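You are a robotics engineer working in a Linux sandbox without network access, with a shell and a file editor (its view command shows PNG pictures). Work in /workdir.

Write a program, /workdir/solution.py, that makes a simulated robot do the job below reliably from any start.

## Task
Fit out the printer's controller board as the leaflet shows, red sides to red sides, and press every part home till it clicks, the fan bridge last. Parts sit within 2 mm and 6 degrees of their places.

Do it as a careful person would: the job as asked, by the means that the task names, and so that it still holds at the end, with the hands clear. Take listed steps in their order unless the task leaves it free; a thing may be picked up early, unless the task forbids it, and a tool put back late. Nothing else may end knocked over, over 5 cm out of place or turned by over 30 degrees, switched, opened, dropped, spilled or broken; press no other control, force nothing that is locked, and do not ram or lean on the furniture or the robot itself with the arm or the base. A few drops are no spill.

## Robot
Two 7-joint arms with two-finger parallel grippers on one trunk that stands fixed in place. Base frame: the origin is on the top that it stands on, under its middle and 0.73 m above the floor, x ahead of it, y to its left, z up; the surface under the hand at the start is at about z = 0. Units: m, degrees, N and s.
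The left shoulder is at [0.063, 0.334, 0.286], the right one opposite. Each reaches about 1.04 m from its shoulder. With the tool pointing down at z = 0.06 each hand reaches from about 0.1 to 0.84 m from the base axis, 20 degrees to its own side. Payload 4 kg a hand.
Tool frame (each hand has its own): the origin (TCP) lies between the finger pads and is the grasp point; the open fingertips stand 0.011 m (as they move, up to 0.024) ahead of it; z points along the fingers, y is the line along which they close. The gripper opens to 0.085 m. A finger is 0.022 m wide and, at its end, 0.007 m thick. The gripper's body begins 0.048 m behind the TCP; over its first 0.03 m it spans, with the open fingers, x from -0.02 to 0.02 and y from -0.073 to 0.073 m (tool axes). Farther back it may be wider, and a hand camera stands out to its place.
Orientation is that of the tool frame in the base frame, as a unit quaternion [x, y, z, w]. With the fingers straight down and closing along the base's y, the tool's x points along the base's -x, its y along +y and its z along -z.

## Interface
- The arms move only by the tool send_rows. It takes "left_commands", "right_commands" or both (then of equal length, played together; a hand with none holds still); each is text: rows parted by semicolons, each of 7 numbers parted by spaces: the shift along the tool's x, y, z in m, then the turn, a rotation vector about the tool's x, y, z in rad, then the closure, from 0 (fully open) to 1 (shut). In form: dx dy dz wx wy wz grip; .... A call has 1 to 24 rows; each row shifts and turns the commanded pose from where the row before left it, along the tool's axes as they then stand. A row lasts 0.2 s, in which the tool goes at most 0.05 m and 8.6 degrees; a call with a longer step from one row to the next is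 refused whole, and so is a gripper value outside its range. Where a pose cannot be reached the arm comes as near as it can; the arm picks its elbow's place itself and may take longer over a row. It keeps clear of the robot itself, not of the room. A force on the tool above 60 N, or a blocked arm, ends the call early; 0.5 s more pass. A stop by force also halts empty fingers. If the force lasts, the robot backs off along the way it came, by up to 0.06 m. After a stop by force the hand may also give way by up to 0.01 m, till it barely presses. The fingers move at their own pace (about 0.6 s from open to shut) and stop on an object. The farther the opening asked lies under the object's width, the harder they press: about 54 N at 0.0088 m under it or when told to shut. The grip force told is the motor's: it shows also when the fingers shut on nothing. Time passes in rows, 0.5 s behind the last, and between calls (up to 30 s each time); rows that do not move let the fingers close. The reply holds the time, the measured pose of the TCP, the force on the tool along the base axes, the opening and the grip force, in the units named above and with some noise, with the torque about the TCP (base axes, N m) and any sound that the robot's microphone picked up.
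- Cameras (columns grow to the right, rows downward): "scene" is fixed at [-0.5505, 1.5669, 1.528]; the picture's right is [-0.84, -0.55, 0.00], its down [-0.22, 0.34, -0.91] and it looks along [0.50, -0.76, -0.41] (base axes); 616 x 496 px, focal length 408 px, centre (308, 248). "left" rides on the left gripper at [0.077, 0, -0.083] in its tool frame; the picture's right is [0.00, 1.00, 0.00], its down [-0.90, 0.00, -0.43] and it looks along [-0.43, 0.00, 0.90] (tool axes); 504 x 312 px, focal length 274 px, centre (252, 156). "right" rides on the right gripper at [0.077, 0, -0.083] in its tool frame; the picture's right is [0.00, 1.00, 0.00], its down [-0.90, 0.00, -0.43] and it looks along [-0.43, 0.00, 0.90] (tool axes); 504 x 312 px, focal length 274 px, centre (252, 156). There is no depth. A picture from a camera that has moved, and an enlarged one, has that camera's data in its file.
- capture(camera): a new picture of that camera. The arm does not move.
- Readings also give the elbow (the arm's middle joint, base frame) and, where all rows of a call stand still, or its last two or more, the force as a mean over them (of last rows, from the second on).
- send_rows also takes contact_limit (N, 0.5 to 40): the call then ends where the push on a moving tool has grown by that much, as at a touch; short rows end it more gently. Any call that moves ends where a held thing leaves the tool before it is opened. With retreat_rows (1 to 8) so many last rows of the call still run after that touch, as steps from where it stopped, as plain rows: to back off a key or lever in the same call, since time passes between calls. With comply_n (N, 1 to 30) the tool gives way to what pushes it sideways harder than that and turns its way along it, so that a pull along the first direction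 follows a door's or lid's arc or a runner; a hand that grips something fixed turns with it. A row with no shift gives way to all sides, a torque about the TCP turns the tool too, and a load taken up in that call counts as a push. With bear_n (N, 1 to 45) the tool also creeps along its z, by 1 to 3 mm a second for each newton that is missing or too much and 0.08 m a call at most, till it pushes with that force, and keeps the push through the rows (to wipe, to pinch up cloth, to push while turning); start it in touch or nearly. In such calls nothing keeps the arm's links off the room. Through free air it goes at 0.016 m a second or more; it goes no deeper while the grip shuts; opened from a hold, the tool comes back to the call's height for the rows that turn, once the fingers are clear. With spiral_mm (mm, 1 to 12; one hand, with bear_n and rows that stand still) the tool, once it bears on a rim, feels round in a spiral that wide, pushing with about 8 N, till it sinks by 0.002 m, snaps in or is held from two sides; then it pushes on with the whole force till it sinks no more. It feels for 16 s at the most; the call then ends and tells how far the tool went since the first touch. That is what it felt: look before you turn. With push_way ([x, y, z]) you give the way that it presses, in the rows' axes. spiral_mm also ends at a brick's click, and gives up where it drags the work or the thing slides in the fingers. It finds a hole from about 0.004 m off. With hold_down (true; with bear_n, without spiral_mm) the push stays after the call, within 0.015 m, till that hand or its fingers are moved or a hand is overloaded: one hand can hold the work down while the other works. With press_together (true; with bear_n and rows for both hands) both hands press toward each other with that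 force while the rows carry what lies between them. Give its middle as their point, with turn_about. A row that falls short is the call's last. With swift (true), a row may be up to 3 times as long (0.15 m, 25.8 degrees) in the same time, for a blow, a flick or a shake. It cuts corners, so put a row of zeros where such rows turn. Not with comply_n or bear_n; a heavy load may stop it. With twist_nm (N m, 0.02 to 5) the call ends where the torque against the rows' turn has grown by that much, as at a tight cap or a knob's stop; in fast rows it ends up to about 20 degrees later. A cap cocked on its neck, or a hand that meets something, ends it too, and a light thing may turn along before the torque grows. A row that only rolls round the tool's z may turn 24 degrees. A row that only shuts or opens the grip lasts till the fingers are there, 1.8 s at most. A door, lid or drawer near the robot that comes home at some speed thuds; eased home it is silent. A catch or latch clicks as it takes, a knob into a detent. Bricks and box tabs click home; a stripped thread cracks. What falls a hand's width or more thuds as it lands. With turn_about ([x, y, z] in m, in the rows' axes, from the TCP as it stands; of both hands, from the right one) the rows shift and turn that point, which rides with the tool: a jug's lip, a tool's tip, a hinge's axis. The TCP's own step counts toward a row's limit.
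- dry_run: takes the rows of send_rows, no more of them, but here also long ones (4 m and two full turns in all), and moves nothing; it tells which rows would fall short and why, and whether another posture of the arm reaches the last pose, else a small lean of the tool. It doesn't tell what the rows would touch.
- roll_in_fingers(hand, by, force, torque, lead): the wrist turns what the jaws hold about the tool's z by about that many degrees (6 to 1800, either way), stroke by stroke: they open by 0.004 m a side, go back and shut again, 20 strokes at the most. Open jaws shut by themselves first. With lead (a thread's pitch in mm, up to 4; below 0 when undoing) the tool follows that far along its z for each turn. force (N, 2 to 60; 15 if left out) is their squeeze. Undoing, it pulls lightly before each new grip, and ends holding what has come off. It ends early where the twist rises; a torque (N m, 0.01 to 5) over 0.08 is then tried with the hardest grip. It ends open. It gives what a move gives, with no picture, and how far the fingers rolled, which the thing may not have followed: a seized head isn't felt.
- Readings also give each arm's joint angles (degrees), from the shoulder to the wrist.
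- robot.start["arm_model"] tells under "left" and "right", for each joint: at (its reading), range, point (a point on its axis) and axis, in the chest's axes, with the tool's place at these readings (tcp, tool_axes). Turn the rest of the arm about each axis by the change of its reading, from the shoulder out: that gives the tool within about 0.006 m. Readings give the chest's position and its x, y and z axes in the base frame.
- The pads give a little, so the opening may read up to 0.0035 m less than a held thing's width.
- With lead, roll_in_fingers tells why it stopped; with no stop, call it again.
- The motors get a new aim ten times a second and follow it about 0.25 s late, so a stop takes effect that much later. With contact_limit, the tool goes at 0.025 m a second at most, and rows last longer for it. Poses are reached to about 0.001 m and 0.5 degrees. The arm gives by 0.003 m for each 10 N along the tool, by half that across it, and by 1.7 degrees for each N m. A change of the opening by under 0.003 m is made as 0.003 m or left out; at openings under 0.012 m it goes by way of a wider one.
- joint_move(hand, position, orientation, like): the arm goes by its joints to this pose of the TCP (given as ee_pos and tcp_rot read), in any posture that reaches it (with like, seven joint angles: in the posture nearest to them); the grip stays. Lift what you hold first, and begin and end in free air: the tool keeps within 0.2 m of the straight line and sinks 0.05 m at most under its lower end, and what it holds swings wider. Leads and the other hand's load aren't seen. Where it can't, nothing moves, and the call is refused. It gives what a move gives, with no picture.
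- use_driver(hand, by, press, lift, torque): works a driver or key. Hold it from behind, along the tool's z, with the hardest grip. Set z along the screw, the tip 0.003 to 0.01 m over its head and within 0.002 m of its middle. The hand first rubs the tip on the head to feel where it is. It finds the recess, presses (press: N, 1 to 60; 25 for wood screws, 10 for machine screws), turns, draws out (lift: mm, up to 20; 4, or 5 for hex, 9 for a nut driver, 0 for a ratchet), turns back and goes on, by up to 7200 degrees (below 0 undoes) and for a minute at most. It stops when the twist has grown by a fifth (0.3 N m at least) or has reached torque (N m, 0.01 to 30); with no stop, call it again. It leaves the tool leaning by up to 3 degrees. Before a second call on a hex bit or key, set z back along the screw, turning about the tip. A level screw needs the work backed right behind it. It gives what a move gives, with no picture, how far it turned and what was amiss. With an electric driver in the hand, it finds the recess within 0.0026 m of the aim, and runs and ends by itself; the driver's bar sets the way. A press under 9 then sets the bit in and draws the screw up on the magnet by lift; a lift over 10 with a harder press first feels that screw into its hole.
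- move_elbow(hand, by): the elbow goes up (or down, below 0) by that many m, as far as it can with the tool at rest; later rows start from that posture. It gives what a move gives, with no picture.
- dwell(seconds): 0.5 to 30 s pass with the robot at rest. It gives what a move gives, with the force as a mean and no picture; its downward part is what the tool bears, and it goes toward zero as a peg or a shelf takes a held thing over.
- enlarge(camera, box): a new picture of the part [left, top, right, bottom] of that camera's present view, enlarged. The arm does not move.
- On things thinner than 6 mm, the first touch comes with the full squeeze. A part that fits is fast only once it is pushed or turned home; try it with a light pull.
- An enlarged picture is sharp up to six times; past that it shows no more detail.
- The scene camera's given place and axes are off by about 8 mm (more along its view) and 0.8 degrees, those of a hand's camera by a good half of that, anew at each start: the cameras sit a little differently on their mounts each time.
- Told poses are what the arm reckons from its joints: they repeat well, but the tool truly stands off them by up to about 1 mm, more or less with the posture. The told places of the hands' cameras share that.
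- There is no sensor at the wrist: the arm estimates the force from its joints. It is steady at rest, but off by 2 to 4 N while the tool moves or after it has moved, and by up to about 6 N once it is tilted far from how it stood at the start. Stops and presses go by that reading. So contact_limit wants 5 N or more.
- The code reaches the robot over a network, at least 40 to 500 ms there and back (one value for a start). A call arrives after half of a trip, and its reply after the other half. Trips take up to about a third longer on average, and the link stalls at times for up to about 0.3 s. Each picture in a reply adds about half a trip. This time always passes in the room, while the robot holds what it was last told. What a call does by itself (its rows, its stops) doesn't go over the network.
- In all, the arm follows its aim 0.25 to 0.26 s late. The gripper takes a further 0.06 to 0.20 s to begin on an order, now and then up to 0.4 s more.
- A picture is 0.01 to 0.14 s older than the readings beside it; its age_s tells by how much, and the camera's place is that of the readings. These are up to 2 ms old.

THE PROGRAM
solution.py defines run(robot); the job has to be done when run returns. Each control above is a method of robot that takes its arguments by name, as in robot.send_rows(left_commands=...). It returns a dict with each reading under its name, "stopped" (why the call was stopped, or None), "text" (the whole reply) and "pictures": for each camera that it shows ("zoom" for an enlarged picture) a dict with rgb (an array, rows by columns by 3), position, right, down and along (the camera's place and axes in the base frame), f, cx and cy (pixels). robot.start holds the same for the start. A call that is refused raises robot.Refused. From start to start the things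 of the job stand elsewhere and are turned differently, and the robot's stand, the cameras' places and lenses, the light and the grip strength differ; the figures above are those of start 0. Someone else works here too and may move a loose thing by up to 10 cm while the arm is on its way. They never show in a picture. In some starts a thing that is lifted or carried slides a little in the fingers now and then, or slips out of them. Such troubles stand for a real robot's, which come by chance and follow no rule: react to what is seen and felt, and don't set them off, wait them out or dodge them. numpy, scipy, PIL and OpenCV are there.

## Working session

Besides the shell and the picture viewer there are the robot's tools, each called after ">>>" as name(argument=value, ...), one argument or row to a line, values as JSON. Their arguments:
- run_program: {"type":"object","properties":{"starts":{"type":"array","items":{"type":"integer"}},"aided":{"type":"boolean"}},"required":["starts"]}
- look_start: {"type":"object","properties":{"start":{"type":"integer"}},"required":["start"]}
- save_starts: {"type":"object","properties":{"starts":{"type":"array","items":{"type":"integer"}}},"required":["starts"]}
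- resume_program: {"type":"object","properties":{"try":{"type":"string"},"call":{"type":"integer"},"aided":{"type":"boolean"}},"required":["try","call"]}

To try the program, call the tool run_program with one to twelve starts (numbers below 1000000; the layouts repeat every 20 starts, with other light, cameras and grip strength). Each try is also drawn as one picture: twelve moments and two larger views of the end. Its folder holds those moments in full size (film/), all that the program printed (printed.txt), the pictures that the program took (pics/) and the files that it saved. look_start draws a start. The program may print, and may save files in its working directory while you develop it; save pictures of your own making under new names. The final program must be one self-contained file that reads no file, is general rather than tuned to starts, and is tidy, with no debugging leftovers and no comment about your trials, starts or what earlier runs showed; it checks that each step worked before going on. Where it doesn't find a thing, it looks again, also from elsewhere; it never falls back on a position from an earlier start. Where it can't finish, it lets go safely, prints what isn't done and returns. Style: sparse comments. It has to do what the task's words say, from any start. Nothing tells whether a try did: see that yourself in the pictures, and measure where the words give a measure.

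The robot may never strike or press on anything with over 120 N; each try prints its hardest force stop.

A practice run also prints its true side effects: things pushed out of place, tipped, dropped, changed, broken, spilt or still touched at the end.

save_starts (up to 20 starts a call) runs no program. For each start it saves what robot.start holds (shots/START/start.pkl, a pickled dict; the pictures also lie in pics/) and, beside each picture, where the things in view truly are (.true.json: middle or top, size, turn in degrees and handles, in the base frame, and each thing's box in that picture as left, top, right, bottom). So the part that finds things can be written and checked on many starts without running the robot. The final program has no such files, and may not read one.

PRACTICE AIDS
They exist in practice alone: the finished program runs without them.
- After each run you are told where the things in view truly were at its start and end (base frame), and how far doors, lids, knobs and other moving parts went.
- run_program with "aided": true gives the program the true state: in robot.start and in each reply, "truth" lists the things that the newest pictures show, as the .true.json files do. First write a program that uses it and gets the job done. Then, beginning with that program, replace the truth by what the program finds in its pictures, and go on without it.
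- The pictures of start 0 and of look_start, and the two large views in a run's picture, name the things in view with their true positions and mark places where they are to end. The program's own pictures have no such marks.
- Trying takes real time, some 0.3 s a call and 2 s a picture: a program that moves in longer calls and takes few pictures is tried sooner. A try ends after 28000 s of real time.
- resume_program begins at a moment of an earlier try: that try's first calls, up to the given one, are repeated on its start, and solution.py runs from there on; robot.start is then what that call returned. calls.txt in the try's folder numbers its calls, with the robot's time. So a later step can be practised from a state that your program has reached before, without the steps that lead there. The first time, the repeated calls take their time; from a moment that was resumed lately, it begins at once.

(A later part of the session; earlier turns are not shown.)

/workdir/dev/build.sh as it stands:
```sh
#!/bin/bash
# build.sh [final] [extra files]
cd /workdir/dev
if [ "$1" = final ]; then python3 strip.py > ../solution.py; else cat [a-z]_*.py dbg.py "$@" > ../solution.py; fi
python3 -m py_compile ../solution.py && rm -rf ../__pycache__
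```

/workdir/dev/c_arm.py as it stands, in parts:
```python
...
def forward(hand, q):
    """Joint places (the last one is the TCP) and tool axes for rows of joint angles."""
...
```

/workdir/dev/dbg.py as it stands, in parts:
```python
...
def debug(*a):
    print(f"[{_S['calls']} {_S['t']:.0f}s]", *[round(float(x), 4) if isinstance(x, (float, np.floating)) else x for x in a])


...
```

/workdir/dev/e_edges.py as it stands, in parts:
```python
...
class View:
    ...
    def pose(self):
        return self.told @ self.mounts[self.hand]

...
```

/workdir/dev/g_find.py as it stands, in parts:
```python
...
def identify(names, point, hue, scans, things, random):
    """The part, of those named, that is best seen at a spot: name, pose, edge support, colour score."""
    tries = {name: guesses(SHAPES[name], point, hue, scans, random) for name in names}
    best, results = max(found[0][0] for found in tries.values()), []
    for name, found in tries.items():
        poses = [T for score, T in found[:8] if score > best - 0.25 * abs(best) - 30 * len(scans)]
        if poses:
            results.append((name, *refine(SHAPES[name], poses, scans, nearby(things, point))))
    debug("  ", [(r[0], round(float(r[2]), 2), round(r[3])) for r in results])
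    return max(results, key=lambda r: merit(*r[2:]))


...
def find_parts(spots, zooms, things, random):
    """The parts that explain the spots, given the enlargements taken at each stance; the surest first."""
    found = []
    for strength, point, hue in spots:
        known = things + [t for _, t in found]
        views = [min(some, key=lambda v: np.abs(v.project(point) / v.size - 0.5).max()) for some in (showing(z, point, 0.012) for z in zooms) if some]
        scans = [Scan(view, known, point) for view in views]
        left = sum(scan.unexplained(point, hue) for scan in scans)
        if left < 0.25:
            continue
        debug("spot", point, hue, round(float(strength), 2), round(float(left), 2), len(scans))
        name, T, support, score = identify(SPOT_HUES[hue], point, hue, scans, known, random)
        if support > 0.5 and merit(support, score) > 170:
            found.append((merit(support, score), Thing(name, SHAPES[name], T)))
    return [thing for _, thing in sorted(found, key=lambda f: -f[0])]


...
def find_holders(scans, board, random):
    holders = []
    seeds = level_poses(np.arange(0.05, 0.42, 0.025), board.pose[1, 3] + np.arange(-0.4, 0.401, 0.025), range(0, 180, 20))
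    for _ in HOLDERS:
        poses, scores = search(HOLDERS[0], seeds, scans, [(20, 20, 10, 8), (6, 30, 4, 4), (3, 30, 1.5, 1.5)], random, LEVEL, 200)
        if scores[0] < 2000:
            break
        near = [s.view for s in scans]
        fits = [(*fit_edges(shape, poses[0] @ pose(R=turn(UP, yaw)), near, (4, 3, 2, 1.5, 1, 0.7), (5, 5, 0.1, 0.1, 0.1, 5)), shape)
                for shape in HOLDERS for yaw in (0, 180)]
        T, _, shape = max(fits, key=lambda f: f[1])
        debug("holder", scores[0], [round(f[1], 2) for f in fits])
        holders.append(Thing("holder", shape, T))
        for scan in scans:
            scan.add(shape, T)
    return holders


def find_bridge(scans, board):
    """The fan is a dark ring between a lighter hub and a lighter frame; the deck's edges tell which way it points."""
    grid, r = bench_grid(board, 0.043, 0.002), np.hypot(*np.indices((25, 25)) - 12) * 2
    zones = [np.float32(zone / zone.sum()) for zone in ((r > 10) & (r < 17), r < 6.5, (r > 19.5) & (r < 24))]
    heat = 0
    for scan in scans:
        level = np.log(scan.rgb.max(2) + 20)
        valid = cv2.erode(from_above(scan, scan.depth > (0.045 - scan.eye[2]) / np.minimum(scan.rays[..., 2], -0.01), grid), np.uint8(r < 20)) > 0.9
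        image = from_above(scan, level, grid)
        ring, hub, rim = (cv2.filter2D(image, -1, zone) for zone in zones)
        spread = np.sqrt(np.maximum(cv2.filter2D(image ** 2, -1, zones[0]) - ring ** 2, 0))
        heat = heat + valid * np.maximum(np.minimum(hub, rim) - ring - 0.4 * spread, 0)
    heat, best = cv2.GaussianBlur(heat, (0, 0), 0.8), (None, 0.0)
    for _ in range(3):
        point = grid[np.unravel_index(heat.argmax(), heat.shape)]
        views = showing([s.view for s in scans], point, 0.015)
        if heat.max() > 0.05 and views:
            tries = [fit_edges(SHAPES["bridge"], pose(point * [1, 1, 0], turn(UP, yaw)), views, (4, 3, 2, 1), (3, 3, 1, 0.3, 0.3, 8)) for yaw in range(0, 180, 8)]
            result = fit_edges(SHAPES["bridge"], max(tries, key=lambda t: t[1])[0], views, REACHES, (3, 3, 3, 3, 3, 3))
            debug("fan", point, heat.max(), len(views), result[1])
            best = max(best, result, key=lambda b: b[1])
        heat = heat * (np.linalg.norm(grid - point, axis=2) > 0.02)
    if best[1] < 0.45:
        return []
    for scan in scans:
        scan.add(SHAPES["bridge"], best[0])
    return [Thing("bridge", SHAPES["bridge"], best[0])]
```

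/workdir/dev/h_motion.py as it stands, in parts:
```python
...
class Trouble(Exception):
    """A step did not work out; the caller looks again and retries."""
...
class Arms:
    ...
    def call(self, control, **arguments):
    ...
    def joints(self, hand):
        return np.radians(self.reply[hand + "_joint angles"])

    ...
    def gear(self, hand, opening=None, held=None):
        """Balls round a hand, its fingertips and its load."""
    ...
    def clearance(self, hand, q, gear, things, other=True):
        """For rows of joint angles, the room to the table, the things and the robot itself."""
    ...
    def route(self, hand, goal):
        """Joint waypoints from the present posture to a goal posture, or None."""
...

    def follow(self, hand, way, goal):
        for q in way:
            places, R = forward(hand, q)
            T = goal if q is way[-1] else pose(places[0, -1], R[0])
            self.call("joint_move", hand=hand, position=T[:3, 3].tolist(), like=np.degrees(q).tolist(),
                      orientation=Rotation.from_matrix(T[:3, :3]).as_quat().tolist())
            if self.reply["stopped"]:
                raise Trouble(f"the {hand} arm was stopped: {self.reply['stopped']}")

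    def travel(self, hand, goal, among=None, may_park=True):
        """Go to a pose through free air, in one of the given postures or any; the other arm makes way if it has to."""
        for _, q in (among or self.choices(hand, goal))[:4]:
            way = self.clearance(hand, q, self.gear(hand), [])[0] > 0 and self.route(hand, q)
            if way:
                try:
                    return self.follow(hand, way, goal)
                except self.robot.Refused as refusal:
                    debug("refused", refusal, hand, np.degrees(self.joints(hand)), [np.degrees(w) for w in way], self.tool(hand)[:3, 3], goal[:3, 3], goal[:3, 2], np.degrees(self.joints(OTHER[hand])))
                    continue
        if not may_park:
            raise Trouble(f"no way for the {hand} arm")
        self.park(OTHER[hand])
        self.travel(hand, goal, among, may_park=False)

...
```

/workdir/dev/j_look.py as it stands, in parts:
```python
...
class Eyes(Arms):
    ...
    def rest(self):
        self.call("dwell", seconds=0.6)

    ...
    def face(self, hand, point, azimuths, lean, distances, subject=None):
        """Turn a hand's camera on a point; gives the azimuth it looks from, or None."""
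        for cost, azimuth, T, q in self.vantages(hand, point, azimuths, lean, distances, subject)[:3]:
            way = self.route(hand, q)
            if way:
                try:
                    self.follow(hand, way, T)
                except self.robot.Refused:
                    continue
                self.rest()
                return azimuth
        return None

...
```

>>> resume_program(
  try="011_start4",
  call=163,
)

```text
start 4: the program ran to its end; ended at 351 s after 16 calls; force stops 0; side effects: none; picture: runs/015_start4/film.png
truly, at the start (base frame, m): blue motor driver middle [0.316, 0.38, 0.007], turned 137.0 degrees; red fuse middle [0.288, -0.012, 0.009], turned 0.0 degrees; blue fuse middle [0.317, -0.017, 0.002], turned 19.0 degrees; memory stick middle [0.341, 0.243, 0.028], turned -99.0 degrees; fan bridge middle [0.367, 0.06, 0.022], turned -93.0 degrees; controller leaflet middle [0.518, 0.078, 0.133], turned -90.0 degrees; fuse holder middle [0.285, -0.115, 0.008], turned -90.0 degrees; driver holder middle [0.286, 0.251, 0.008], turned -99.0 degrees; gearbox leaflet middle [0.731, 0.095, 0.133], turned 90.0 degrees
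truly, at the end (base frame, m): blue motor driver middle [0.289, 0.131, 0.028], turned -90.0 degrees; blue fuse middle [0.317, -0.017, 0.002], turned 19.0 degrees; grey relay middle [0.147, 0.044, 0.008], turned 11.0 degrees; green terminal plug middle [0.124, 0.168, 0.007], turned 7.0 degrees; memory stick middle [0.341, 0.243, 0.028], turned -99.0 degrees; fan bridge middle [0.367, 0.06, 0.022], turned -93.0 degrees; driver holder middle [0.286, 0.251, 0.008], turned -99.0 degrees; controller leaflet middle [0.518, 0.078, 0.133], turned -90.0 degrees; feed knob middle [0.28, -0.505, 0.087], turned -90.0 degrees; fuse holder middle [0.285, -0.115, 0.008], turned -90.0 degrees; extruder cover middle [0.28, -0.505, 0.072], turned -90.0 degrees; black thumb nut middle [0.28, -0.466, 0.083], turned -90.0 degrees; extruder leaflet middle [0.528, -0.505, 0.133], turned -90.0 degrees; red scrap tray middle [0.3, -0.695, 0.012], turned -90.0 degrees
0.1 [132. -26. 129. 126. -19.  42. -59.] [0.362 0.196 0.172] 32 ok [130. -27. 126. 126. -17.  42. -61.]
0.2 [126. -20. 119. 126. -19.  42. -45.] [0.368 0.186 0.201] 31 ok [124. -22. 117. 126. -18.  41. -46.]
0.3 [119. -15. 109. 126. -20.  42. -30.] [0.369 0.174 0.222] 29 ok [118. -16. 107. 126. -18.  41. -32.]
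0.4 [113. -10.  99. 126. -20.  41. -15.] [0.366 0.161 0.233] 26 ok [112. -11.  98. 126. -18.  41. -17.]
0.5 [106.  -5.  90. 127. -21.  41.  -1.] [0.36  0.148 0.235] 23 ok [105.  -4.  89. 127. -22.  41.   0.]
0.6 [100.   0.  80. 127. -21.  41.  14.] [0.351 0.136 0.227] 19 ok [ 97.   0.  76. 127. -21.  40.  14.]
0.7 [ 93.   6.  70. 127. -22.  40.  29.] [0.34  0.126 0.209] 15 ok [ 95.   6.  72. 127. -22.  40.  29.]
0.8 [ 87.  11.  60. 127. -22.  40.  43.] [0.327 0.119 0.184] 11 ok [ 88.  11.  61. 127. -22.  40.  44.]
0.9 [ 80.  16.  50. 127. -22.  40.  58.] [0.309 0.116 0.153] 5 ok [ 80.  16.  50. 127. -22.  40.  58.]
1.0 [ 74.  21.  40. 127. -23.  40.  73.] [0.287 0.116 0.12 ] 1 ok [ 74.  21.  41. 127. -23.  39.  73.]
back REFUSED it found no way there; nothing moved
empty ok [ 74.  21.  41. 127. -23.  39.  73.]
```

```bash
cd /workdir && python3 - <<'E'
s=open('dev/h_motion.py').read()
a=s.index("    def follow(self"); b=s.index("    def travel(self")
s=s[:a]+'''    def swing(self, hand, q, goal=None, splits=4):
        """One joint move; where the robot declines it, its halves."""
        places, R = forward(hand, q)
        T = pose(places[0, -1], R[0]) if goal is None else goal
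        try:
            self.call("joint_move", hand=hand, position=T[:3, 3].tolist(), like=np.degrees(q).tolist(),
                      orientation=Rotation.from_matrix(T[:3, :3]).as_quat().tolist())
        except self.robot.Refused:
            debug("refused", hand, splits, np.degrees(self.joints(hand)), np.degrees(q), T[:3, 3])
            return splits > 0 and self.swing(hand, (self.joints(hand) + q) / 2, None, splits - 1) and self.swing(hand, q, goal, splits - 1)
        if self.reply["stopped"]:
            raise Trouble(f"the {hand} arm was stopped: {self.reply['stopped']}")
        return True

    def reach(self, hand, q, goal):
        way = self.route(hand, q)
        return bool(way) and all(self.swing(hand, via) for via in way[:-1]) and self.swing(hand, q, goal)

'''+s[b:]
a=s.index("            way = self.clearance(hand, q, self.gear(hand), [])[0] > 0"); b=s.index("        if not may_park:")
s=s[:a]+'''            if self.clearance(hand, q, self.gear(hand), [])[0] > 0 and self.reach(hand, q, goal):
                return
'''+s[b:]
open('dev/h_motion.py','w').write(s)
s=open('dev/j_look.py').read()
a=s.index("            way = self.route(hand, q)"); b=s.index("                self.rest()\n                return azimuth")
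s=s[:a]+"            if self.reach(hand, q, T):\n"+s[b:]
open('dev/j_look.py','w').write(s)
s=open('dev/g_find.py').read()
s=s.replace('''    debug("  ", [(r[0], round(float(r[2]), 2), round(r[3])) for r in results])\n''','').replace('''        debug("spot", point, hue, round(float(strength), 2), round(float(left), 2), len(scans))\n''','').replace('''            debug("fan", point, heat.max(), len(views), result[1])\n''','').replace('''        debug("holder", scores[0], [round(f[1], 2) for f in fits])\n''','')
open('dev/g_find.py','w').write(s)
E
dev/build.sh
```

```text
(no output)
```

>>> run_program(
  starts=[0,4],
)

```text
start 0: the program ran to its end; ended at 837 s after 487 calls; force stops 0; side effects: none; picture: runs/016_start0/film.png
truly, at the start (base frame, m): blue motor driver middle [0.276, 0.426, 0.012], turned -137.0 degrees; blue motor driver middle [0.319, 0.285, 0.007], turned -169.0 degrees; red fuse middle [0.329, 0.118, 0.01], turned 119.0 degrees; grey relay middle [0.308, 0.061, 0.008], turned -91.0 degrees; memory stick middle [0.344, 0.379, 0.028], turned -92.0 degrees; fan bridge middle [0.384, 0.122, 0.022], turned -88.0 degrees; controller leaflet middle [0.529, 0.175, 0.133], turned -90.0 degrees; driver holder middle [0.289, 0.38, 0.008], turned -92.0 degrees; fuse holder middle [0.285, -0.015, 0.008], turned -90.0 degrees
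truly, at the end (base frame, m): blue motor driver middle [0.276, 0.426, 0.012], turned -137.0 degrees; blue motor driver middle [0.319, 0.285, 0.007], turned -169.0 degrees; red fuse middle [0.246, 0.233, 0.024], turned -90.0 degrees; blue fuse middle [0.177, 0.174, 0.002], turned -72.0 degrees; grey relay middle [0.113, 0.098, 0.008], turned 61.0 degrees; green terminal plug middle [0.123, 0.066, 0.007], turned -169.0 degrees; memory stick middle [0.344, 0.379, 0.028], turned -92.0 degrees; fan bridge middle [0.384, 0.122, 0.022], turned -88.0 degrees; fuse holder middle [0.285, -0.015, 0.008], turned -90.0 degrees; controller leaflet middle [0.529, 0.175, 0.133], turned -90.0 degrees; driver holder middle [0.289, 0.38, 0.008], turned -92.0 degrees; new drive gear middle [0.25, -0.255, 0.01], turned -90.0 degrees
0.988  1.538  3.774]
[408 701s] register right 0.83 [-0.224 -0.198 -0.124]
[408 701s] register left 0.84 [ 0.165  0.098 -0.473]
[408 701s] #32 held red fuse 0.66 change [ 0.476 -0.182 -1.211  5.48   5.404 -4.868]
[408 701s] hover error [ 0.038 -0.122 -1.222  5.09   5.268 -4.847]
[414 707s] register right 0.83 [-0.067 -0.063 -0.221]
[414 707s] register left 0.85 [ 0.136  0.071 -0.482]
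[414 707s] #33 held red fuse 0.81 change [-0.346 -0.084  1.361 -5.633 -6.706  2.29 ]
[414 707s] hover error [ 0.075 -0.655  1.457 -5.758 -6.784  1.955]
[420 712s] register right 0.85 [-0.158 -0.252 -0.208]
[420 712s] register left 0.84 [ 0.149  0.085 -0.51 ]
[420 712s] #34 held red fuse 0.7 change [ 0.058  0.103 -1.013  4.481  3.379 -2.618]
[420 712s] hover error [ 0.096  0.107 -1.294  4.618  3.576 -2.253]
[425 720s]   reply send_rows {'contact_limit': 6} stopped in row 11 (right hand): the force on the tool changed by as much as was asked; the commanded pose now lies on the row's line, as far along as the tool got
[425 720s] touch [ 0.685 -0.075  4.66   0.116  0.07   0.149] [0.8, 1.2, 1.2] 0
[426 722s] press 12 [ 0.687 -0.089  4.466 -0.045  0.068  0.142] [-0.7, -3.3, 12.2] 0
[427 724s] press 22 [ 0.687 -0.089  4.466 -0.045  0.068  0.142] [-1.8, -7.2, 21.6] 0
[428 726s] press 33 [ 1.821 -0.404  3.596 -0.201 -0.263  0.062] [-3.1, -9.2, 32.7] 0
[429 729s] press 45 [ 1.865 -0.862  3.293 -0.283 -0.184  0.058] [-3.7, -13.7, 44.3] 0
[430 731s]   reply send_rows {} heard: snap
TROUBLE the right hand fell short
[441 754s] #35 inspect blue fuse 0.87 change [-0.719  0.276  0.391 -0.301 -0.093 -0.478]
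TROUBLE no plan
[449 767s] #36 inspect relay 0.75 change [-0.464 -1.069  0.639  0.125  0.201  0.308]
[449 767s] plan relay [0.308 0.06  0.007] 3.7 left 0.022 0.031 0.1288 True
[456 782s] #37 pick relay 0.93 change [ 0.348  0.431 -0.282 -0.028 -0.071  0.051]
[462 791s] grip left 0.022 0.022 16.1
[465 794s] #38 held relay 0.8 change [ 0.421  0.069  0.396 -0.605 -0.567 -0.115]
[465 794s] meeting 61 12 [ 0.333 -0.051  0.083]
[471 811s] #39 held relay 0.79 change [-0.467  0.576 -0.625  0.614 -0.176  0.17 ]
[477 820s] grip right 0.0159 0.0156 38.7
[482 824s] #40 held relay 0.81 change [-0.764  0.124  0.079 -0.517 -0.206  0.402]
[484 837s]   reply joint_move {'hand': 'right'} stopped (right hand): the held thing left the tool; the commanded pose is now the measured one
TROUBLE the right arm was stopped: stopped (right hand): the held thing left the tool; the commanded pose is now the measured one

start 4: the program ran to its end; ended at 1341 s after 735 calls; force stops 1, the hardest at 60 N; side effects: none; picture: runs/016_start4/film.png
truly, at the start (base frame, m): blue motor driver middle [0.316, 0.38, 0.007], turned 137.0 degrees; red fuse middle [0.288, -0.012, 0.009], turned 0.0 degrees; blue fuse middle [0.317, -0.017, 0.002], turned 19.0 degrees; memory stick middle [0.341, 0.243, 0.028], turned -99.0 degrees; fan bridge middle [0.367, 0.06, 0.022], turned -93.0 degrees; controller leaflet middle [0.518, 0.078, 0.133], turned -90.0 degrees; fuse holder middle [0.285, -0.115, 0.008], turned -90.0 degrees; driver holder middle [0.286, 0.251, 0.008], turned -99.0 degrees; gearbox leaflet middle [0.731, 0.095, 0.133], turned 90.0 degrees
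truly, at the end (base frame, m): blue motor driver middle [0.286, 0.061, 0.025], turned -90.0 degrees; blue motor driver middle [0.316, 0.38, 0.007], turned 137.0 degrees; gold motor driver middle [0.286, 0.033, 0.025], turned -90.0 degrees; red fuse middle [0.288, -0.012, 0.009], turned 0.0 degrees; blue fuse middle [0.317, -0.017, 0.002], turned 19.0 degrees; grey relay middle [0.232, 0.095, 0.029], turned -89.0 degrees; green terminal plug middle [0.226, 0.057, 0.025], turned -90.0 degrees; memory stick middle [0.232, 0.031, 0.032], turned 95.0 degrees; fan bridge middle [0.286, 0.075, 0.033], turned -90.0 degrees; driver holder middle [0.286, 0.251, 0.008], turned -99.0 degrees; controller leaflet middle [0.518, 0.078, 0.133], turned -90.0 degrees; fuse holder middle [0.285, -0.115, 0.008], turned -90.0 degrees; gearbox leaflet middle [0.731, 0.095, 0.133], turned 90.0 degrees
1224s]   reply send_rows {'bear_n': 12} stops so far: 1, the hardest at 60 N
[662 1224s] press 12 [ 0.305 -0.509  2.978 -0.252 -0.121 -0.064] [-5.8, 0.3, 11.6] 0
[663 1226s] press 22 [ 0.197 -0.484  2.969  0.078 -0.111 -0.117] [-6.5, 2.6, 21.6] 0
[664 1228s] press 33 [ 0.311 -0.369  2.968  0.248 -0.279 -0.182] [-7.6, 4.4, 31.6] 0
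[665 1230s] press 45 [ 0.321 -0.369  2.872  0.249 -0.44  -0.181] [-9.3, 6.9, 44.2] 0
TROUBLE the left hand fell short
[678 1261s] #61 inspect bridge 0.75 change [ 0.477  0.118  0.041 -0.191  0.059  0.044]
[678 1261s] plan bridge [0.367 0.06  0.022] 0.3 right 0.04 0.049 0.2694 False
[682 1266s] #62 pick bridge 0.7 change [ 0.375  0.045 -0.113  0.131  0.012  0.01 ]
[688 1277s] grip right 0.04 0.04 49.4
[691 1281s] #63 held bridge 0.66 change [-0.195 -0.027 -1.138  0.292  0.226 -0.082]
[703 1299s] register right 0.74 [ 0.155 -0.098  0.102]
[703 1299s] register left 0.78 [-0.5    0.702  0.012]
[703 1299s] #64 held bridge 0.7 change [ 0.184 -0.038  0.518 -0.177 -0.33   0.046]
[703 1299s] hover error [ 0.297 -0.427  0.483 -0.351 -0.649 -0.348]
[709 1305s] register right 0.71 [-0.187  0.064  0.2  ]
[709 1305s] register left 0.78 [-0.478  0.717  0.043]
[709 1305s] #65 held bridge 0.7 change [ 0.228  0.292 -0.036  0.033  0.083 -0.052]
[709 1305s] hover error [-0.495 -0.005 -0.126 -0.088 -0.222  0.172]
[715 1311s] register right 0.73 [-0.023 -0.094  0.085]
[715 1311s] register left 0.79 [-0.44   0.721  0.051]
[715 1311s] #66 held bridge 0.7 change [-0.094  0.065  0.135 -0.004 -0.023  0.109]
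[715 1311s] hover error [-0.252 -0.67  -0.224 -0.322 -0.016 -0.177]
[721 1317s] register right 0.73 [-0.107 -0.308  0.147]
[721 1317s] register left 0.78 [-0.494  0.643  0.004]
[721 1317s] #67 held bridge 0.7 change [ 0.193 -0.1   -0.201 -0.132 -0.107  0.002]
[721 1317s] hover error [-0.375 -0.757  0.19  -0.34  -0.008 -0.175]
[726 1327s] touch [ 0.444 -0.011  1.443  0.004  0.107  0.283] [-0.1, -1.3, 2.8] 0
[727 1330s] press 12 [ 0.561 -0.097  0.96   0.119  0.107  0.169] [-1.8, -4.1, 12.7] 0
[728 1332s]   reply send_rows {'bear_n': 22} heard: snap | stops so far: 1, the hardest at 60 N
[728 1332s] press 22 [ 0.263 -0.112 -0.157  0.004  0.107  0.169] [-3.3, -6.7, 21.2] 0
[729 1334s]   reply send_rows {'bear_n': 33} stops so far: 1, the hardest at 60 N
[729 1334s] press 33 [ 0.263 -0.112 -0.257  0.004  0.107  0.169] [-5.2, -10.1, 33.2] 0
[730 1336s] press 45 [ 0.263 -0.112 -0.257  0.004  0.107  0.169] [-6.6, -12.7, 43.2] 0
TROUBLE the right hand fell short
```

```bash
cd /workdir && grep -v "register\|hover error" runs/016_start0/printed.txt | cut -c1-200 | sed -n 4,75p
```

```text
[122 212s] #2 inspect blue driver 0.84 change [ 0.183  0.448  0.35  -0.123 -0.467  0.008]
[122 212s] plan blue driver [0.067 0.215 0.007] 6.2 right 0.0203 0.0293 1.8016 True
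[128 229s] #3 pick blue driver 0.78 change [-0.168 -0.018 -0.17   0.066 -0.114 -0.012]
[134 239s] grip right 0.0203 0.0205 16.7
[137 242s] #4 held blue driver 0.82 change [ 1.057 -0.25   1.081  0.217  0.231  0.228]
[137 242s] meeting 87 12 [0.303 0.132 0.106]
[137 242s] refused right 4 [ 64.9  48.4 -43.5  86.4  37.5  58.1 156.3] [ 32.354  42.124  -0.    116.73   94.454 -51.517 113.481] [0.308 0.114 0.118]
[138 246s] refused right 3 [ 48.   45.5 -22.6 101.4  65.    3.7 136.2] [ 32.354  42.124  -0.    116.73   94.454 -51.517 113.481] [0.308 0.114 0.118]
[145 257s] #5 held blue driver 0.81 change [-0.732 -0.01  -0.615 -0.099 -0.527  0.01 ]
[151 266s] grip left 0.0139 0.0141 40.6
[156 270s] #6 held blue driver 0.8 change [ 0.496 -0.174 -0.132 -1.094 -0.115 -0.216]
[160 283s] refused left 4 [-16.2  31.5 -25.2 111.7 -53.1  74.6 116.4] [  -4.258   13.973  -53.371  139.27  -156.177  -24.62    46.309] [0.253 0.139 0.131]
[175 310s] #7 held blue driver 0.85 change [ 0.262  0.012  0.017 -0.914  0.136 -1.19 ]
[181 315s] #8 held blue driver 0.86 change [ 0.076  0.026  0.159 -0.06   0.368 -0.017]
[187 321s] #9 held blue driver 0.86 change [ 0.248  0.093 -0.39   0.202 -0.19   0.165]
[193 326s] #10 held blue driver 0.87 change [-0.393 -0.009  0.32  -0.017  0.141 -0.046]
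[198 333s]   reply send_rows {'contact_limit': 6} stopped in row 8 (left hand): the force on the tool changed by as much as was asked; the commanded pose now lies on the row's line, as far along as th
[198 333s] touch [-0.011  0.112  4.527 -0.125 -0.208  0.173] [0.4, -0.5, 0.0] 0
[199 335s] press 12 [-0.113  0.118  4.328  0.037 -0.206  0.173] [-1.0, 0.3, 10.5] 0
[200 337s] press 22 [-0.269 -0.024  3.63   0.279 -0.122  0.175] [-2.8, 1.5, 21.9] 0
[201 340s]   reply send_rows {'bear_n': 33} heard: snap
[201 340s] press 33 [ 0.216  0.366 -3.873  0.118 -0.122  0.012] [0.2, 1.5, 33.0] 0
[202 342s] press 45 [ 0.214  0.366 -4.273  0.118 -0.119 -0.15 ] [0.5, 2.4, 46.4] 0
TROUBLE the left hand fell short
[215 374s] #11 inspect blue driver 0.79 change [-0.116 -0.243  3.868  0.532 -0.556  0.117]
[215 374s] plan blue driver [0.286 0.217 0.025] 0.6 left 0.0095 0.0185 1.0434 False
[219 381s] #12 pick blue driver 0.86 change [ 0.037 -0.525  0.288  0.044  0.082  0.045]
[225 390s] grip left 0.0095 0.0095 54.4
[226 391s]   reply send_rows {} heard: pop
[228 393s] #13 held blue driver 0.79 change [ 0.469  1.005 -1.181 -1.229  0.208  0.015]
[241 411s] #14 held blue driver 0.81 change [-0.315  0.521  0.096  1.727 -0.301 -0.207]
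[247 417s] #15 held blue driver 0.77 change [ 0.059 -0.624  0.984  0.659  0.229  0.64 ]
[253 422s] #16 held blue driver 0.61 change [ 0.433  0.671  0.61   2.643 -1.322  0.063]
[259 427s] #17 held blue driver 0.72 change [-0.198  2.128  1.195 11.161  0.468 -1.052]
[264 434s]   reply send_rows {'contact_limit': 6} stopped in row 8 (left hand): the force on the tool changed by as much as was asked; the commanded pose now lies on the row's line, as far along as th
[264 434s] touch [ 0.337  0.683  5.256  0.235 -0.29   0.001] [0.6, 0.2, 0.2] 0
[265 437s] press 12 [ 0.338  0.751  5.18   0.008 -0.291  0.003] [0.4, -0.2, 12.3] 0
[266 439s] press 22 [ 0.435  0.95   4.08   0.008 -0.291  0.003] [0.8, 0.4, 21.2] 0
[267 441s] press 33 [ 0.371  1.051  3.979  0.008 -0.162  0.101] [-0.3, 1.2, 32.8] 0
[268 443s] press 45 [ 0.168  1.682  3.055  0.235 -0.161  0.1  ] [-2.2, 1.8, 44.8] 0
TROUBLE the left hand fell short
[281 475s] #18 inspect blue driver 0.6 change [  0.209  -3.278   0.083 -17.631  -0.859  -0.326]
[281 475s] plan blue driver [0.288 0.189 0.028] 0.8 right 0.0095 0.0185 17.3981 False
[285 482s] #19 pick blue driver 0.78 change [-0.4   -0.769 -0.259 -1.061  0.088  0.066]
[291 492s] grip right 0.0095 0.0095 54.0
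[294 495s] #20 held blue driver 0.79 change [ 0.307  0.131 -0.773 -1.429 -0.008 -0.146]
[305 512s] #21 held blue driver 0.65 change [ 0.176  0.005  0.992 -0.83  -1.108 -0.483]
[311 517s] #22 held blue driver 0.71 change [ 0.381 -0.252  0.091 -0.498 -0.757  0.263]
[317 522s] #23 held blue driver 0.64 change [ 0.088 -0.803  0.687 -0.59  -0.794 -0.01 ]
[323 528s] #24 held blue driver 0.67 change [-0.293  0.408 -0.284  0.451  0.622  0.106]
[328 535s]   reply send_rows {'contact_limit': 6} stopped in row 7 (right hand): the force on the tool changed by as much as was asked; the commanded pose now lies on the row's line, as far along as t
[328 535s] touch [ 0.597  0.3    5.726 -0.076 -0.091  0.012] [-0.9, 0.5, -0.3] 0
[329 537s] press 12 [ 0.426  0.3    5.628 -0.078  0.026 -0.099] [-2.6, -3.0, 10.6] 0
[330 539s] press 22 [ 0.126  0.169  5.429  0.036  0.026 -0.102] [-4.6, -7.2, 22.9] 0
[331 541s] press 33 [ 0.022 -0.46   4.63   0.152  0.031 -0.218] [-6.8, -11.0, 32.8] 0
[332 543s] press 45 [-0.209 -0.822  3.832  0.381 -0.083 -0.225] [-9.5, -15.9, 45.1] 0
TROUBLE the right hand fell short
[344 578s] #25 inspect gold driver 0.84 change [ 2.017  0.926 -0.409  0.665 -0.852  0.653]
TROUBLE no plan
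[346 584s]   reply send_rows {} heard: thud
[354 600s] #26 inspect red fuse 0.81 change [-0.295  0.442  1.523 -0.475  0.213 -0.113]
[354 600s] plan red fuse [0.329 0.118 0.009] 6.6 left 0.0182 0.0242 15.0444 True
[361 618s] #27 pick red fuse 0.77 change [-0.056 -0.078  0.041  0.053  0.03  -0.052]
[367 627s] grip left 0.0182 0.0182 15.8
[370 631s] #28 held red fuse 0.89 change [ 0.004 -0.465  0.472  0.32   0.541 -0.138]
[370 631s] meeting 448 12 [ 0.317 -0.15   0.187]
[377 655s] #29 held red fuse 0.81 change [-0.508 -0.121 -0.706 -0.482 -1.153 -0.086]
[383 664s] grip right 0.0051 0.0053 51.1
[388 669s] #30 held red fuse 0.8 change [ 0.742 -0.025 -0.862 -0.712  0.468 -0.267]
[402 696s] #31 held red fuse 0.75 change [-0.267  0.001 -0.066 -1.113  1.835  3.849]
[408 701s] #32 held red fuse 0.66 change [ 0.476 -0.182 -1.211  5.48   5.404 -4.868]
[414 707s] #33 held red fuse 0.81 change [-0.346 -0.084  1.361 -5.633 -6.706  2.29 ]
```

```bash
cd /workdir && grep -v "register\|hover error" runs/016_start4/printed.txt | sed 's/ | stops so far.*//' | grep -v "stops so far" | cut -c1-170 | sed -n 4,190p
```

```text
[130 260s] #2 inspect blue driver 0.82 change [-0.409  0.683  0.063  0.1   -0.268 -0.073]
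[130 260s] plan blue driver [0.024 0.144 0.007] 5.0 right 0.0203 0.0293 13.3521 True
[134 268s] #3 pick blue driver 0.85 change [ 0.05  -0.105  0.145 -0.021 -0.055  0.014]
[140 278s] grip right 0.0203 0.0205 18.4
[143 282s] #4 held blue driver 0.85 change [-0.323  0.235  0.023  0.126 -0.182  0.046]
[143 282s] meeting 39 12 [0.344 0.187 0.107]
[149 307s] #5 held blue driver 0.83 change [-0.695 -0.144 -0.133  0.058  0.285  0.004]
[155 317s] grip left 0.0139 0.014 37.9
[160 322s] #6 held blue driver 0.81 change [-0.592  0.409 -0.095 -0.294  0.549 -0.03 ]
[162 330s] refused left 4 [139.3 -30.6 139.7 125.6 -18.2  43.  -74.6] [ 75.735  20.498  41.601 128.336 -22.951  37.682  72.396] [0.286 0.116 0.12 ]
[163 335s] refused left 3 [109.   -5.   92.2 126.8 -20.6  40.5  -0.9] [ 75.735  20.498  41.601 128.336 -22.951  37.682  72.396] [0.286 0.116 0.12 ]
[163 335s] refused left 2 [109.   -5.   92.2 126.8 -20.6  40.5  -0.9] [ 92.368   7.749  66.9   127.568 -21.775  39.091  35.748] [0.333 0.121 0.197]
[177 364s] #7 held blue driver 0.69 change [ 1.924 -0.321 -1.095 -1.425 -7.297  1.215]
[183 371s] #8 held blue driver 0.8 change [-1.675  0.224  0.442  0.34   5.761  0.054]
[189 377s] #9 held blue driver 0.82 change [ 0.427  0.054  0.735 -0.365  0.898 -0.108]
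[195 383s] #10 held blue driver 0.82 change [ 0.26  -0.161  0.105 -0.084  0.528  0.33 ]
[200 392s]   reply send_rows {'contact_limit': 6} stopped in row 9 (left hand): the force on the tool changed by as much as was asked; the commanded pose now lies on the 
[200 392s] touch [-0.155  1.117  5.133 -0.188  0.134 -0.193] [-2.1, 0.1, 0.3] 0
[201 394s] press 12 [-0.054  1.124  4.834 -0.026  0.132 -0.193] [-2.3, 0.6, 10.3] 0
[202 396s] press 22 [ 0.499  0.677  4.133  0.054  0.05  -0.194] [-3.8, 2.4, 21.7] 0
[203 398s] press 33 [ 0.848  0.73   1.133  0.134 -0.032 -0.195] [-7.3, 3.4, 33.5] 0
[204 401s] press 45 [ 0.849  0.834  0.635  0.296 -0.037 -0.032] [-8.9, 4.7, 45.0] 0
TROUBLE the left hand fell short
[215 424s] #11 inspect blue driver 0.77 change [-0.617  1.821  2.414 18.762 -0.058 -0.534]
[215 424s] plan blue driver [0.285 0.117 0.028] 0.7 right 0.0095 0.0185 4.0507 False
[219 431s] #12 pick blue driver 0.83 change [ 0.182  0.317  0.013 -0.004  0.237 -0.204]
[225 441s] grip right 0.0095 0.0097 49.8
[228 445s] #13 held blue driver 0.78 change [-0.249 -1.211 -0.841 -0.173  0.663 -0.358]
[240 469s] #14 held blue driver 0.78 change [ 0.31  -0.071  0.184 -0.466 -0.257  0.144]
[246 475s] #15 held blue driver 0.77 change [-0.039  0.127  0.155  0.258  0.067  0.165]
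[252 481s] #16 held blue driver 0.8 change [-0.074  0.582  0.327 -0.19   0.006 -0.215]
[258 487s] #17 held blue driver 0.78 change [ 0.071 -0.072 -0.111  0.389  0.053  0.296]
[263 496s]   reply send_rows {'contact_limit': 6} stopped in row 9 (right hand): the force on the tool changed by as much as was asked; the commanded pose now lies on the
[263 496s] touch [-0.02   0.082  5.026 -0.104 -0.09  -0.073] [-1.1, -0.7, 0.6] 0
[264 498s] press 12 [ 0.084  0.298  4.143 -0.233 -0.075  0.04 ] [-2.1, -3.3, 12.1] 0
[265 500s] press 22 [-0.095  0.624  2.258 -0.347  0.038  0.025] [-2.9, -4.6, 21.7] 0
[266 502s]   reply send_rows {'bear_n': 33} heard: snap
[266 502s] press 33 [ 0.129  0.125 -1.443 -0.347  0.167  0.124] [-4.6, -9.9, 34.5] 0
[267 505s] press 45 [ 0.132 -0.197 -2.696 -0.688  0.182  0.236] [-5.8, -12.9, 44.1] 0
TROUBLE the right hand fell short
[280 535s] #18 inspect blue driver 0.82 change [-0.035  0.712  2.158  0.636  0.038 -0.241]
[280 535s] plan blue driver [0.286 0.089 0.025] 0.4 right 0.0095 0.0185 0.1455 False
[284 545s] #19 pick blue driver 0.82 change [-0.125  0.05   0.372  0.102  0.153 -0.018]
[290 555s] grip right 0.0095 0.0097 49.7
[291 557s]   reply send_rows {} heard: pop
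[293 559s] #20 held blue driver 0.66 change [-0.185 -0.467  0.609 -4.497  0.615  0.095]
[305 577s] #21 held blue driver 0.76 change [ 0.18   0.961 -1.223  5.062 -0.429 -0.136]
[311 583s] #22 held blue driver 0.76 change [ 0.052 -0.702 -1.212  0.489  0.057  0.201]
[317 589s] #23 held blue driver 0.77 change [-0.12   0.366  0.445  0.083  0.131 -0.34 ]
[323 596s] #24 held blue driver 0.71 change [-0.053  0.221  0.192  0.04  -0.055  0.251]
[328 604s]   reply send_rows {'contact_limit': 6} stopped in row 7 (right hand): the force on the tool changed by as much as was asked; the commanded pose now lies on the
[328 604s] touch [-0.137  0.405  5.413 -0.19  -0.052  0.209] [-0.8, 1.2, 1.4] 0
[329 606s] press 12 [-0.139  0.679  4.11  -0.075 -0.052  0.209] [-1.2, -2.3, 11.5] 0
[330 608s] press 22 [-0.241  0.579  2.41  -0.075 -0.052  0.209] [-1.8, -4.6, 21.2] 0
[331 611s]   reply send_rows {'bear_n': 33} heard: snap
[331 611s] press 33 [-0.22   0.153 -1.293  0.039  0.062  0.208] [-6.3, -8.2, 33.0] 0
[332 613s] press 45 [-0.123  0.206 -3.287 -0.19   0.062  0.208] [-7.3, -12.1, 45.6] 0
TROUBLE the right hand fell short
[346 640s] #25 inspect gold driver 0.82 change [-0.59   0.029  0.204 -0.027 -1.992  2.644]
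[346 640s] plan gold driver [0.148 0.39  0.008] 13.4 left 0.0203 0.0293 46.8368 True
[351 654s] #26 pick gold driver 0.81 change [ 0.175  0.224 -0.037  0.033  0.109  0.04 ]
[357 665s] grip left 0.0203 0.0202 18.1
[360 668s] #27 held gold driver 0.85 change [ 0.136 -0.31   1.344  1.041 -0.442 -0.272]
[360 668s] meeting 395 12 [ 0.296 -0.181  0.151]
[367 691s] #28 held gold driver 0.86 change [-0.573  0.479  0.223 -0.942  0.429 -0.078]
[373 701s] grip right 0.0139 0.014 41.1
[378 706s] #29 held gold driver 0.82 change [ 0.49   0.251 -0.966 -1.385  0.837 -0.35 ]
[392 741s] #30 held gold driver 0.76 change [ 0.429 -0.5   -0.496 -0.279 -0.005 -0.275]
[398 747s] #31 held gold driver 0.79 change [-0.161 -0.248  0.392  0.017  0.399 -0.461]
[404 754s] #32 held gold driver 0.78 change [ 0.017  0.136 -0.203 -0.039 -0.748  0.03 ]
[410 760s] #33 held gold driver 0.82 change [-0.048  0.177  0.054  2.748 -0.106  1.32 ]
[415 768s]   reply send_rows {'contact_limit': 6} stopped in row 9 (right hand): the force on the tool changed by as much as was asked; the commanded pose now lies on the
[415 768s] touch [-0.408  0.624  4.352  0.012  0.043 -0.111] [-1.3, -0.6, 1.7] 0
[416 771s] press 12 [-0.517  0.633  4.147  0.174  0.205 -0.112] [-2.7, -3.4, 11.4] 0
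[417 773s] press 22 [-0.462  0.488  3.945  0.255  0.124 -0.111] [-4.6, -6.3, 22.0] 0
[418 775s] press 33 [-1.129  0.242  0.544  0.336  0.367 -0.033] [-7.3, -7.7, 32.0] 0
[419 777s]   reply send_rows {'bear_n': 45} heard: snap
[419 777s] press 45 [-0.531 -0.365 -5.453  0.174  0.205 -0.112] [-0.6, 0.0, 2.1] 0
[423 780s] #34 seated gold driver 0.8 change [ 0.18  -0.001 -1.088 -0.033 -0.456 -0.068]
[433 799s] #35 inspect red fuse 0.68 change [ 0.507 -1.8    0.906 -4.729 -0.804  0.105]
[433 799s] plan red fuse [ 0.288 -0.012  0.009] 8.0 right 0.0182 0.0242 33.2674 True
[437 810s] #36 pick red fuse 0.81 change [ 0.131  0.04  -0.687 -0.644 -0.047  0.042]
TROUBLE the right hand was stopped: stopped in row 9 (right hand): the force on the tool changed by as much as was asked; the commanded pose now lies on the row's line, a
[451 836s] #37 inspect blue fuse 0.89 change [-0.045 -1.083 -0.247  0.151 -0.501 -0.128]
TROUBLE no plan
[459 855s] #38 inspect relay 0.85 change [ 0.441  0.671  0.013 -0.326 -0.049  0.233]
[459 855s] plan relay [0.147 0.044 0.008] 3.6 right 0.022 0.031 0.1168 True
[463 861s] #39 pick relay 0.87 change [-0.036  0.26  -0.002  0.118 -0.029 -0.006]
[469 871s] grip right 0.022 0.022 18.6
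[472 875s] #40 held relay 0.74 change [-0.062 -2.024  1.075 -0.724 -0.572 -0.737]
[472 875s] meeting 63 12 [ 0.172 -0.168  0.088]
[480 894s] #41 held relay 0.65 change [ 0.353  0.568 -0.812  0.495 -0.62   0.912]
[486 904s] grip left 0.0159 0.0155 37.7
[491 909s] #42 held relay 0.77 change [0.296 0.234 0.257 1.341 1.554 0.206]
[504 938s] #43 held relay 0.76 change [-2.143  0.323 -2.46  -0.885  5.848 -1.198]
[510 944s] #44 held relay 0.79 change [ 2.359  0.243  2.11  -0.115 -8.289 -0.651]
[516 951s] #45 held relay 0.77 change [-2.783 -0.456 -1.11  -0.319  9.003  0.523]
[522 957s] #46 held relay 0.8 change [ 2.725  0.16   1.796  0.306 -9.219 -0.42 ]
[527 966s] touch [ 0.33   0.078  6.048 -0.126  0.293 -0.31 ] [-4.5, -1.1, -0.1] 0
[528 968s] press 12 [ 0.328 -0.022  5.248 -0.126  0.293 -0.31 ] [-5.9, 0.5, 10.8] 0
[529 970s] press 22 [ 0.226  0.078  3.648 -0.126  0.293 -0.31 ] [-6.7, 2.1, 20.7] 0
[530 972s]   reply send_rows {'bear_n': 33} heard: snap
[530 972s] press 33 [ 0.141 -0.019 -0.252 -0.122  0.131 -0.147] [-7.6, 4.4, 32.4] 0
[531 975s] press 45 [-0.446  0.04  -2.45  -0.044  0.375 -0.149] [-8.6, 7.3, 43.6] 0
TROUBLE the left hand fell short
[544 1003s] #47 inspect plug 0.86 change [ 0.33   0.675  0.364 -0.338 -0.134 -0.109]
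[544 1003s] plan plug [0.124 0.167 0.007] 3.6 right 0.021 0.03 0.5603 True
[549 1013s] #48 pick plug 0.97 change [ 0.196  0.055  0.143  0.21  -0.027 -0.127]
[555 1023s] grip right 0.021 0.0209 18.6
[558 1027s] #49 held plug 0.92 change [ 0.308  0.503 -0.206  0.555 -0.283 -0.111]
[558 1027s] meeting 39 12 [ 0.288 -0.097  0.106]
[565 1050s] #50 held plug 0.84 change [ 0.127  0.157  0.297 -0.195  0.286  0.458]
[571 1059s] grip left 0.0142 0.014 37.6
[576 1064s] #51 held plug 0.82 change [-0.512  0.232 -0.408 -0.866 -0.265 -0.494]
[590 1099s] #52 held plug 0.78 change [ 0.748  0.003  0.136 -0.793  0.414  0.098]
[596 1105s] #53 held plug 0.76 change [-0.015 -0.135  0.307  0.395 -0.057 -0.161]
[602 1111s] #54 held plug 0.79 change [-0.071  0.327  0.043 -0.131  0.321  0.121]
[607 1116s] #55 held plug 0.75 change [ 0.141 -0.101 -0.035  0.102 -0.433  0.043]
[612 1125s] touch [ 0.143  0.11   6.433  0.014 -0.091 -0.042] [-4.1, -0.8, -0.1] 0
[613 1127s] press 12 [ 0.542  0.01   5.833  0.014 -0.091 -0.042] [-5.6, 2.2, 12.3] 0
[614 1129s]   reply send_rows {'bear_n': 22} heard: snap
[614 1129s] press 22 [ 0.425  0.01   0.032  0.013  0.071 -0.041] [-6.4, 2.3, 19.3] 0
[615 1132s] press 33 [ 0.538  0.519 -1.162  0.175 -0.254  0.036] [-6.6, 4.5, 31.9] 0
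[616 1134s] press 45 [ 1.186  0.466 -5.065  0.095 -0.335  0.036] [-8.6, 5.1, 42.9] 0
TROUBLE the left hand fell short
[628 1160s] #56 inspect stick 0.89 change [ 0.171  0.79   1.029  0.157 -0.121  1.261]
[628 1160s] plan stick [0.34  0.243 0.027] 0.3 left 0.0074 0.0164 0.139 False
[632 1170s] #57 pick stick 0.97 change [-0.455  0.295  0.519  0.115 -0.012 -0.217]
[635 1177s] grip left 0.0074 0.0076 49.7
[638 1180s] #58 held stick 0.92 change [ 0.809 -1.347  1.269  0.575  2.141 -1.133]
[650 1206s] #59 held stick 0.89 change [-7.037  0.187 -3.202 -0.314  7.985  0.473]
[656 1212s] #60 held stick 0.91 change [ 0.214  0.04  -0.052  0.217  0.059 -0.254]
[661 1221s] touch [ 0.091 -0.614  2.975 -0.26   0.048  0.015] [-4.1, -2.2, -1.2] 0
[662 1224s] press 12 [ 0.305 -0.509  2.978 -0.252 -0.121 -0.064] [-5.8, 0.3, 11.6] 0
[663 1226s] press 22 [ 0.197 -0.484  2.969  0.078 -0.111 -0.117] [-6.5, 2.6, 21.6] 0
[664 1228s] press 33 [ 0.311 -0.369  2.968  0.248 -0.279 -0.182] [-7.6, 4.4, 31.6] 0
[665 1230s] press 45 [ 0.321 -0.369  2.872  0.249 -0.44  -0.181] [-9.3, 6.9, 44.2] 0
TROUBLE the left hand fell short
[678 1261s] #61 inspect bridge 0.75 change [ 0.477  0.118  0.041 -0.191  0.059  0.044]
[678 1261s] plan bridge [0.367 0.06  0.022] 0.3 right 0.04 0.049 0.2694 False
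[682 1266s] #62 pick bridge 0.7 change [ 0.375  0.045 -0.113  0.131  0.012  0.01 ]
[688 1277s] grip right 0.04 0.04 49.4
[691 1281s] #63 held bridge 0.66 change [-0.195 -0.027 -1.138  0.292  0.226 -0.082]
[703 1299s] #64 held bridge 0.7 change [ 0.184 -0.038  0.518 -0.177 -0.33   0.046]
[709 1305s] #65 held bridge 0.7 change [ 0.228  0.292 -0.036  0.033  0.083 -0.052]
[715 1311s] #66 held bridge 0.7 change [-0.094  0.065  0.135 -0.004 -0.023  0.109]
[721 1317s] #67 held bridge 0.7 change [ 0.193 -0.1   -0.201 -0.132 -0.107  0.002]
[726 1327s] touch [ 0.444 -0.011  1.443  0.004  0.107  0.283] [-0.1, -1.3, 2.8] 0
[727 1330s] press 12 [ 0.561 -0.097  0.96   0.119  0.107  0.169] [-1.8, -4.1, 12.7] 0
[728 1332s]   reply send_rows {'bear_n': 22} heard: snap
[728 1332s] press 22 [ 0.263 -0.112 -0.157  0.004  0.107  0.169] [-3.3, -6.7, 21.2] 0
[729 1334s] press 33 [ 0.263 -0.112 -0.257  0.004  0.107  0.169] [-5.2, -10.1, 33.2] 0
[730 1336s] press 45 [ 0.263 -0.112 -0.257  0.004  0.107  0.169] [-6.6, -12.7, 43.2] 0
TROUBLE the right hand fell short
```

```bash
cd /workdir && cat dev/show.py; grep -n "stops so far\|60 N" runs/016_start4/printed.txt | head -3 | cut -c1-400; grep -n "^\[6[3-5]" runs/016_start4/printed.txt | cut -c1-250 | head -30; python3 dev/show.py 016_start4 43-46
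```

```text
import sys,glob,cv2,numpy as np
d=glob.glob(f'/workdir/runs/{sys.argv[1]}')[0]; fs=[]
for a in sys.argv[2:]:
    if '-' in a and a[0].isdigit():
        lo,hi=map(int,a.split('-')); fs+=[f for n in range(lo,hi+1) for f in glob.glob(f'{d}/f{n:03d}_*.jpg')]
    elif a.isdigit(): fs+=glob.glob(f'{d}/f{int(a):03d}_*.jpg')
    else: fs+=sorted(glob.glob(f'{d}/f*_{a}.jpg'))
ims=[cv2.imread(f) for f in fs]
if len(ims)==1: cv2.imwrite('/workdir/pics/v.png',ims[0]); sys.exit()
t=[im[:,i:i+504] for im in ims if im.shape[0]==312 for i in range(0,im.shape[1],504)]
t=[x[:,62:442] for x in t]
k=0
for f,im in zip(fs,ims):
    if im.shape[0]==312:
        t[k]=np.ascontiguousarray(t[k]); cv2.putText(t[k],f.split('/')[-1][1:-4],(3,305),0,.5,(0,255,255),1); k+=im.shape[1]//504
C=min(5,len(t)); t+=[0*t[0]]*(-len(t)%C)
cv2.imwrite('/workdir/pics/v.png',np.vstack([np.hstack(t[i:i+C]) for i in range(0,len(t),C)]))
128:[419 777s]   reply send_rows {'bear_n': 45} heard: snap | stops so far: 1, the hardest at 60 N | stopped in row 4 (right hand): the force on the tool passed its limit at 60 N (the readings are from after the stop); the commanded pose is now the measured one
130:[420 778s]   reply send_rows {} stops so far: 1, the hardest at 60 N
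137:[442 818s]   reply send_rows {'contact_limit': 8} stops so far: 1, the hardest at 60 N | stopped in row 9 (right hand): the force on the tool changed by as much as was asked; the commanded pose now lies on the row's line, as far along as the tool got
2:[64 160s] calibrated 10 4 0.7714 [0.26  0.075 0.   ] [array([-1.303,  0.65 ,  6.177,  1.671,  1.645, -5.732]), array([ 6.285, -0.649,  2.033, -8.686, -1.406, -1.8  ])]
214:[632 1170s] #57 pick stick 0.97 change [-0.455  0.295  0.519  0.115 -0.012 -0.217]
215:[635 1177s] grip left 0.0074 0.0076 49.7
216:[638 1180s] #58 held stick 0.92 change [ 0.809 -1.347  1.269  0.575  2.141 -1.133]
217:[650 1206s] register left 0.88 [-0.104  0.387 -0.212]
218:[650 1206s] register right 0.82 [-0.286  0.054 -0.35 ]
219:[650 1206s] #59 held stick 0.89 change [-7.037  0.187 -3.202 -0.314  7.985  0.473]
220:[650 1206s] hover error [-6.964  0.405 -3.175 -0.368  8.105  0.339]
221:[656 1212s] register left 0.8 [-0.329  0.602 -0.282]
222:[656 1212s] register right 0.81 [-0.29   0.068 -0.343]
223:[656 1212s] #60 held stick 0.91 change [ 0.214  0.04  -0.052  0.217  0.059 -0.254]
224:[656 1212s] hover error [ 0.2   -0.165 -0.04   0.115 -0.282 -0.519]
```

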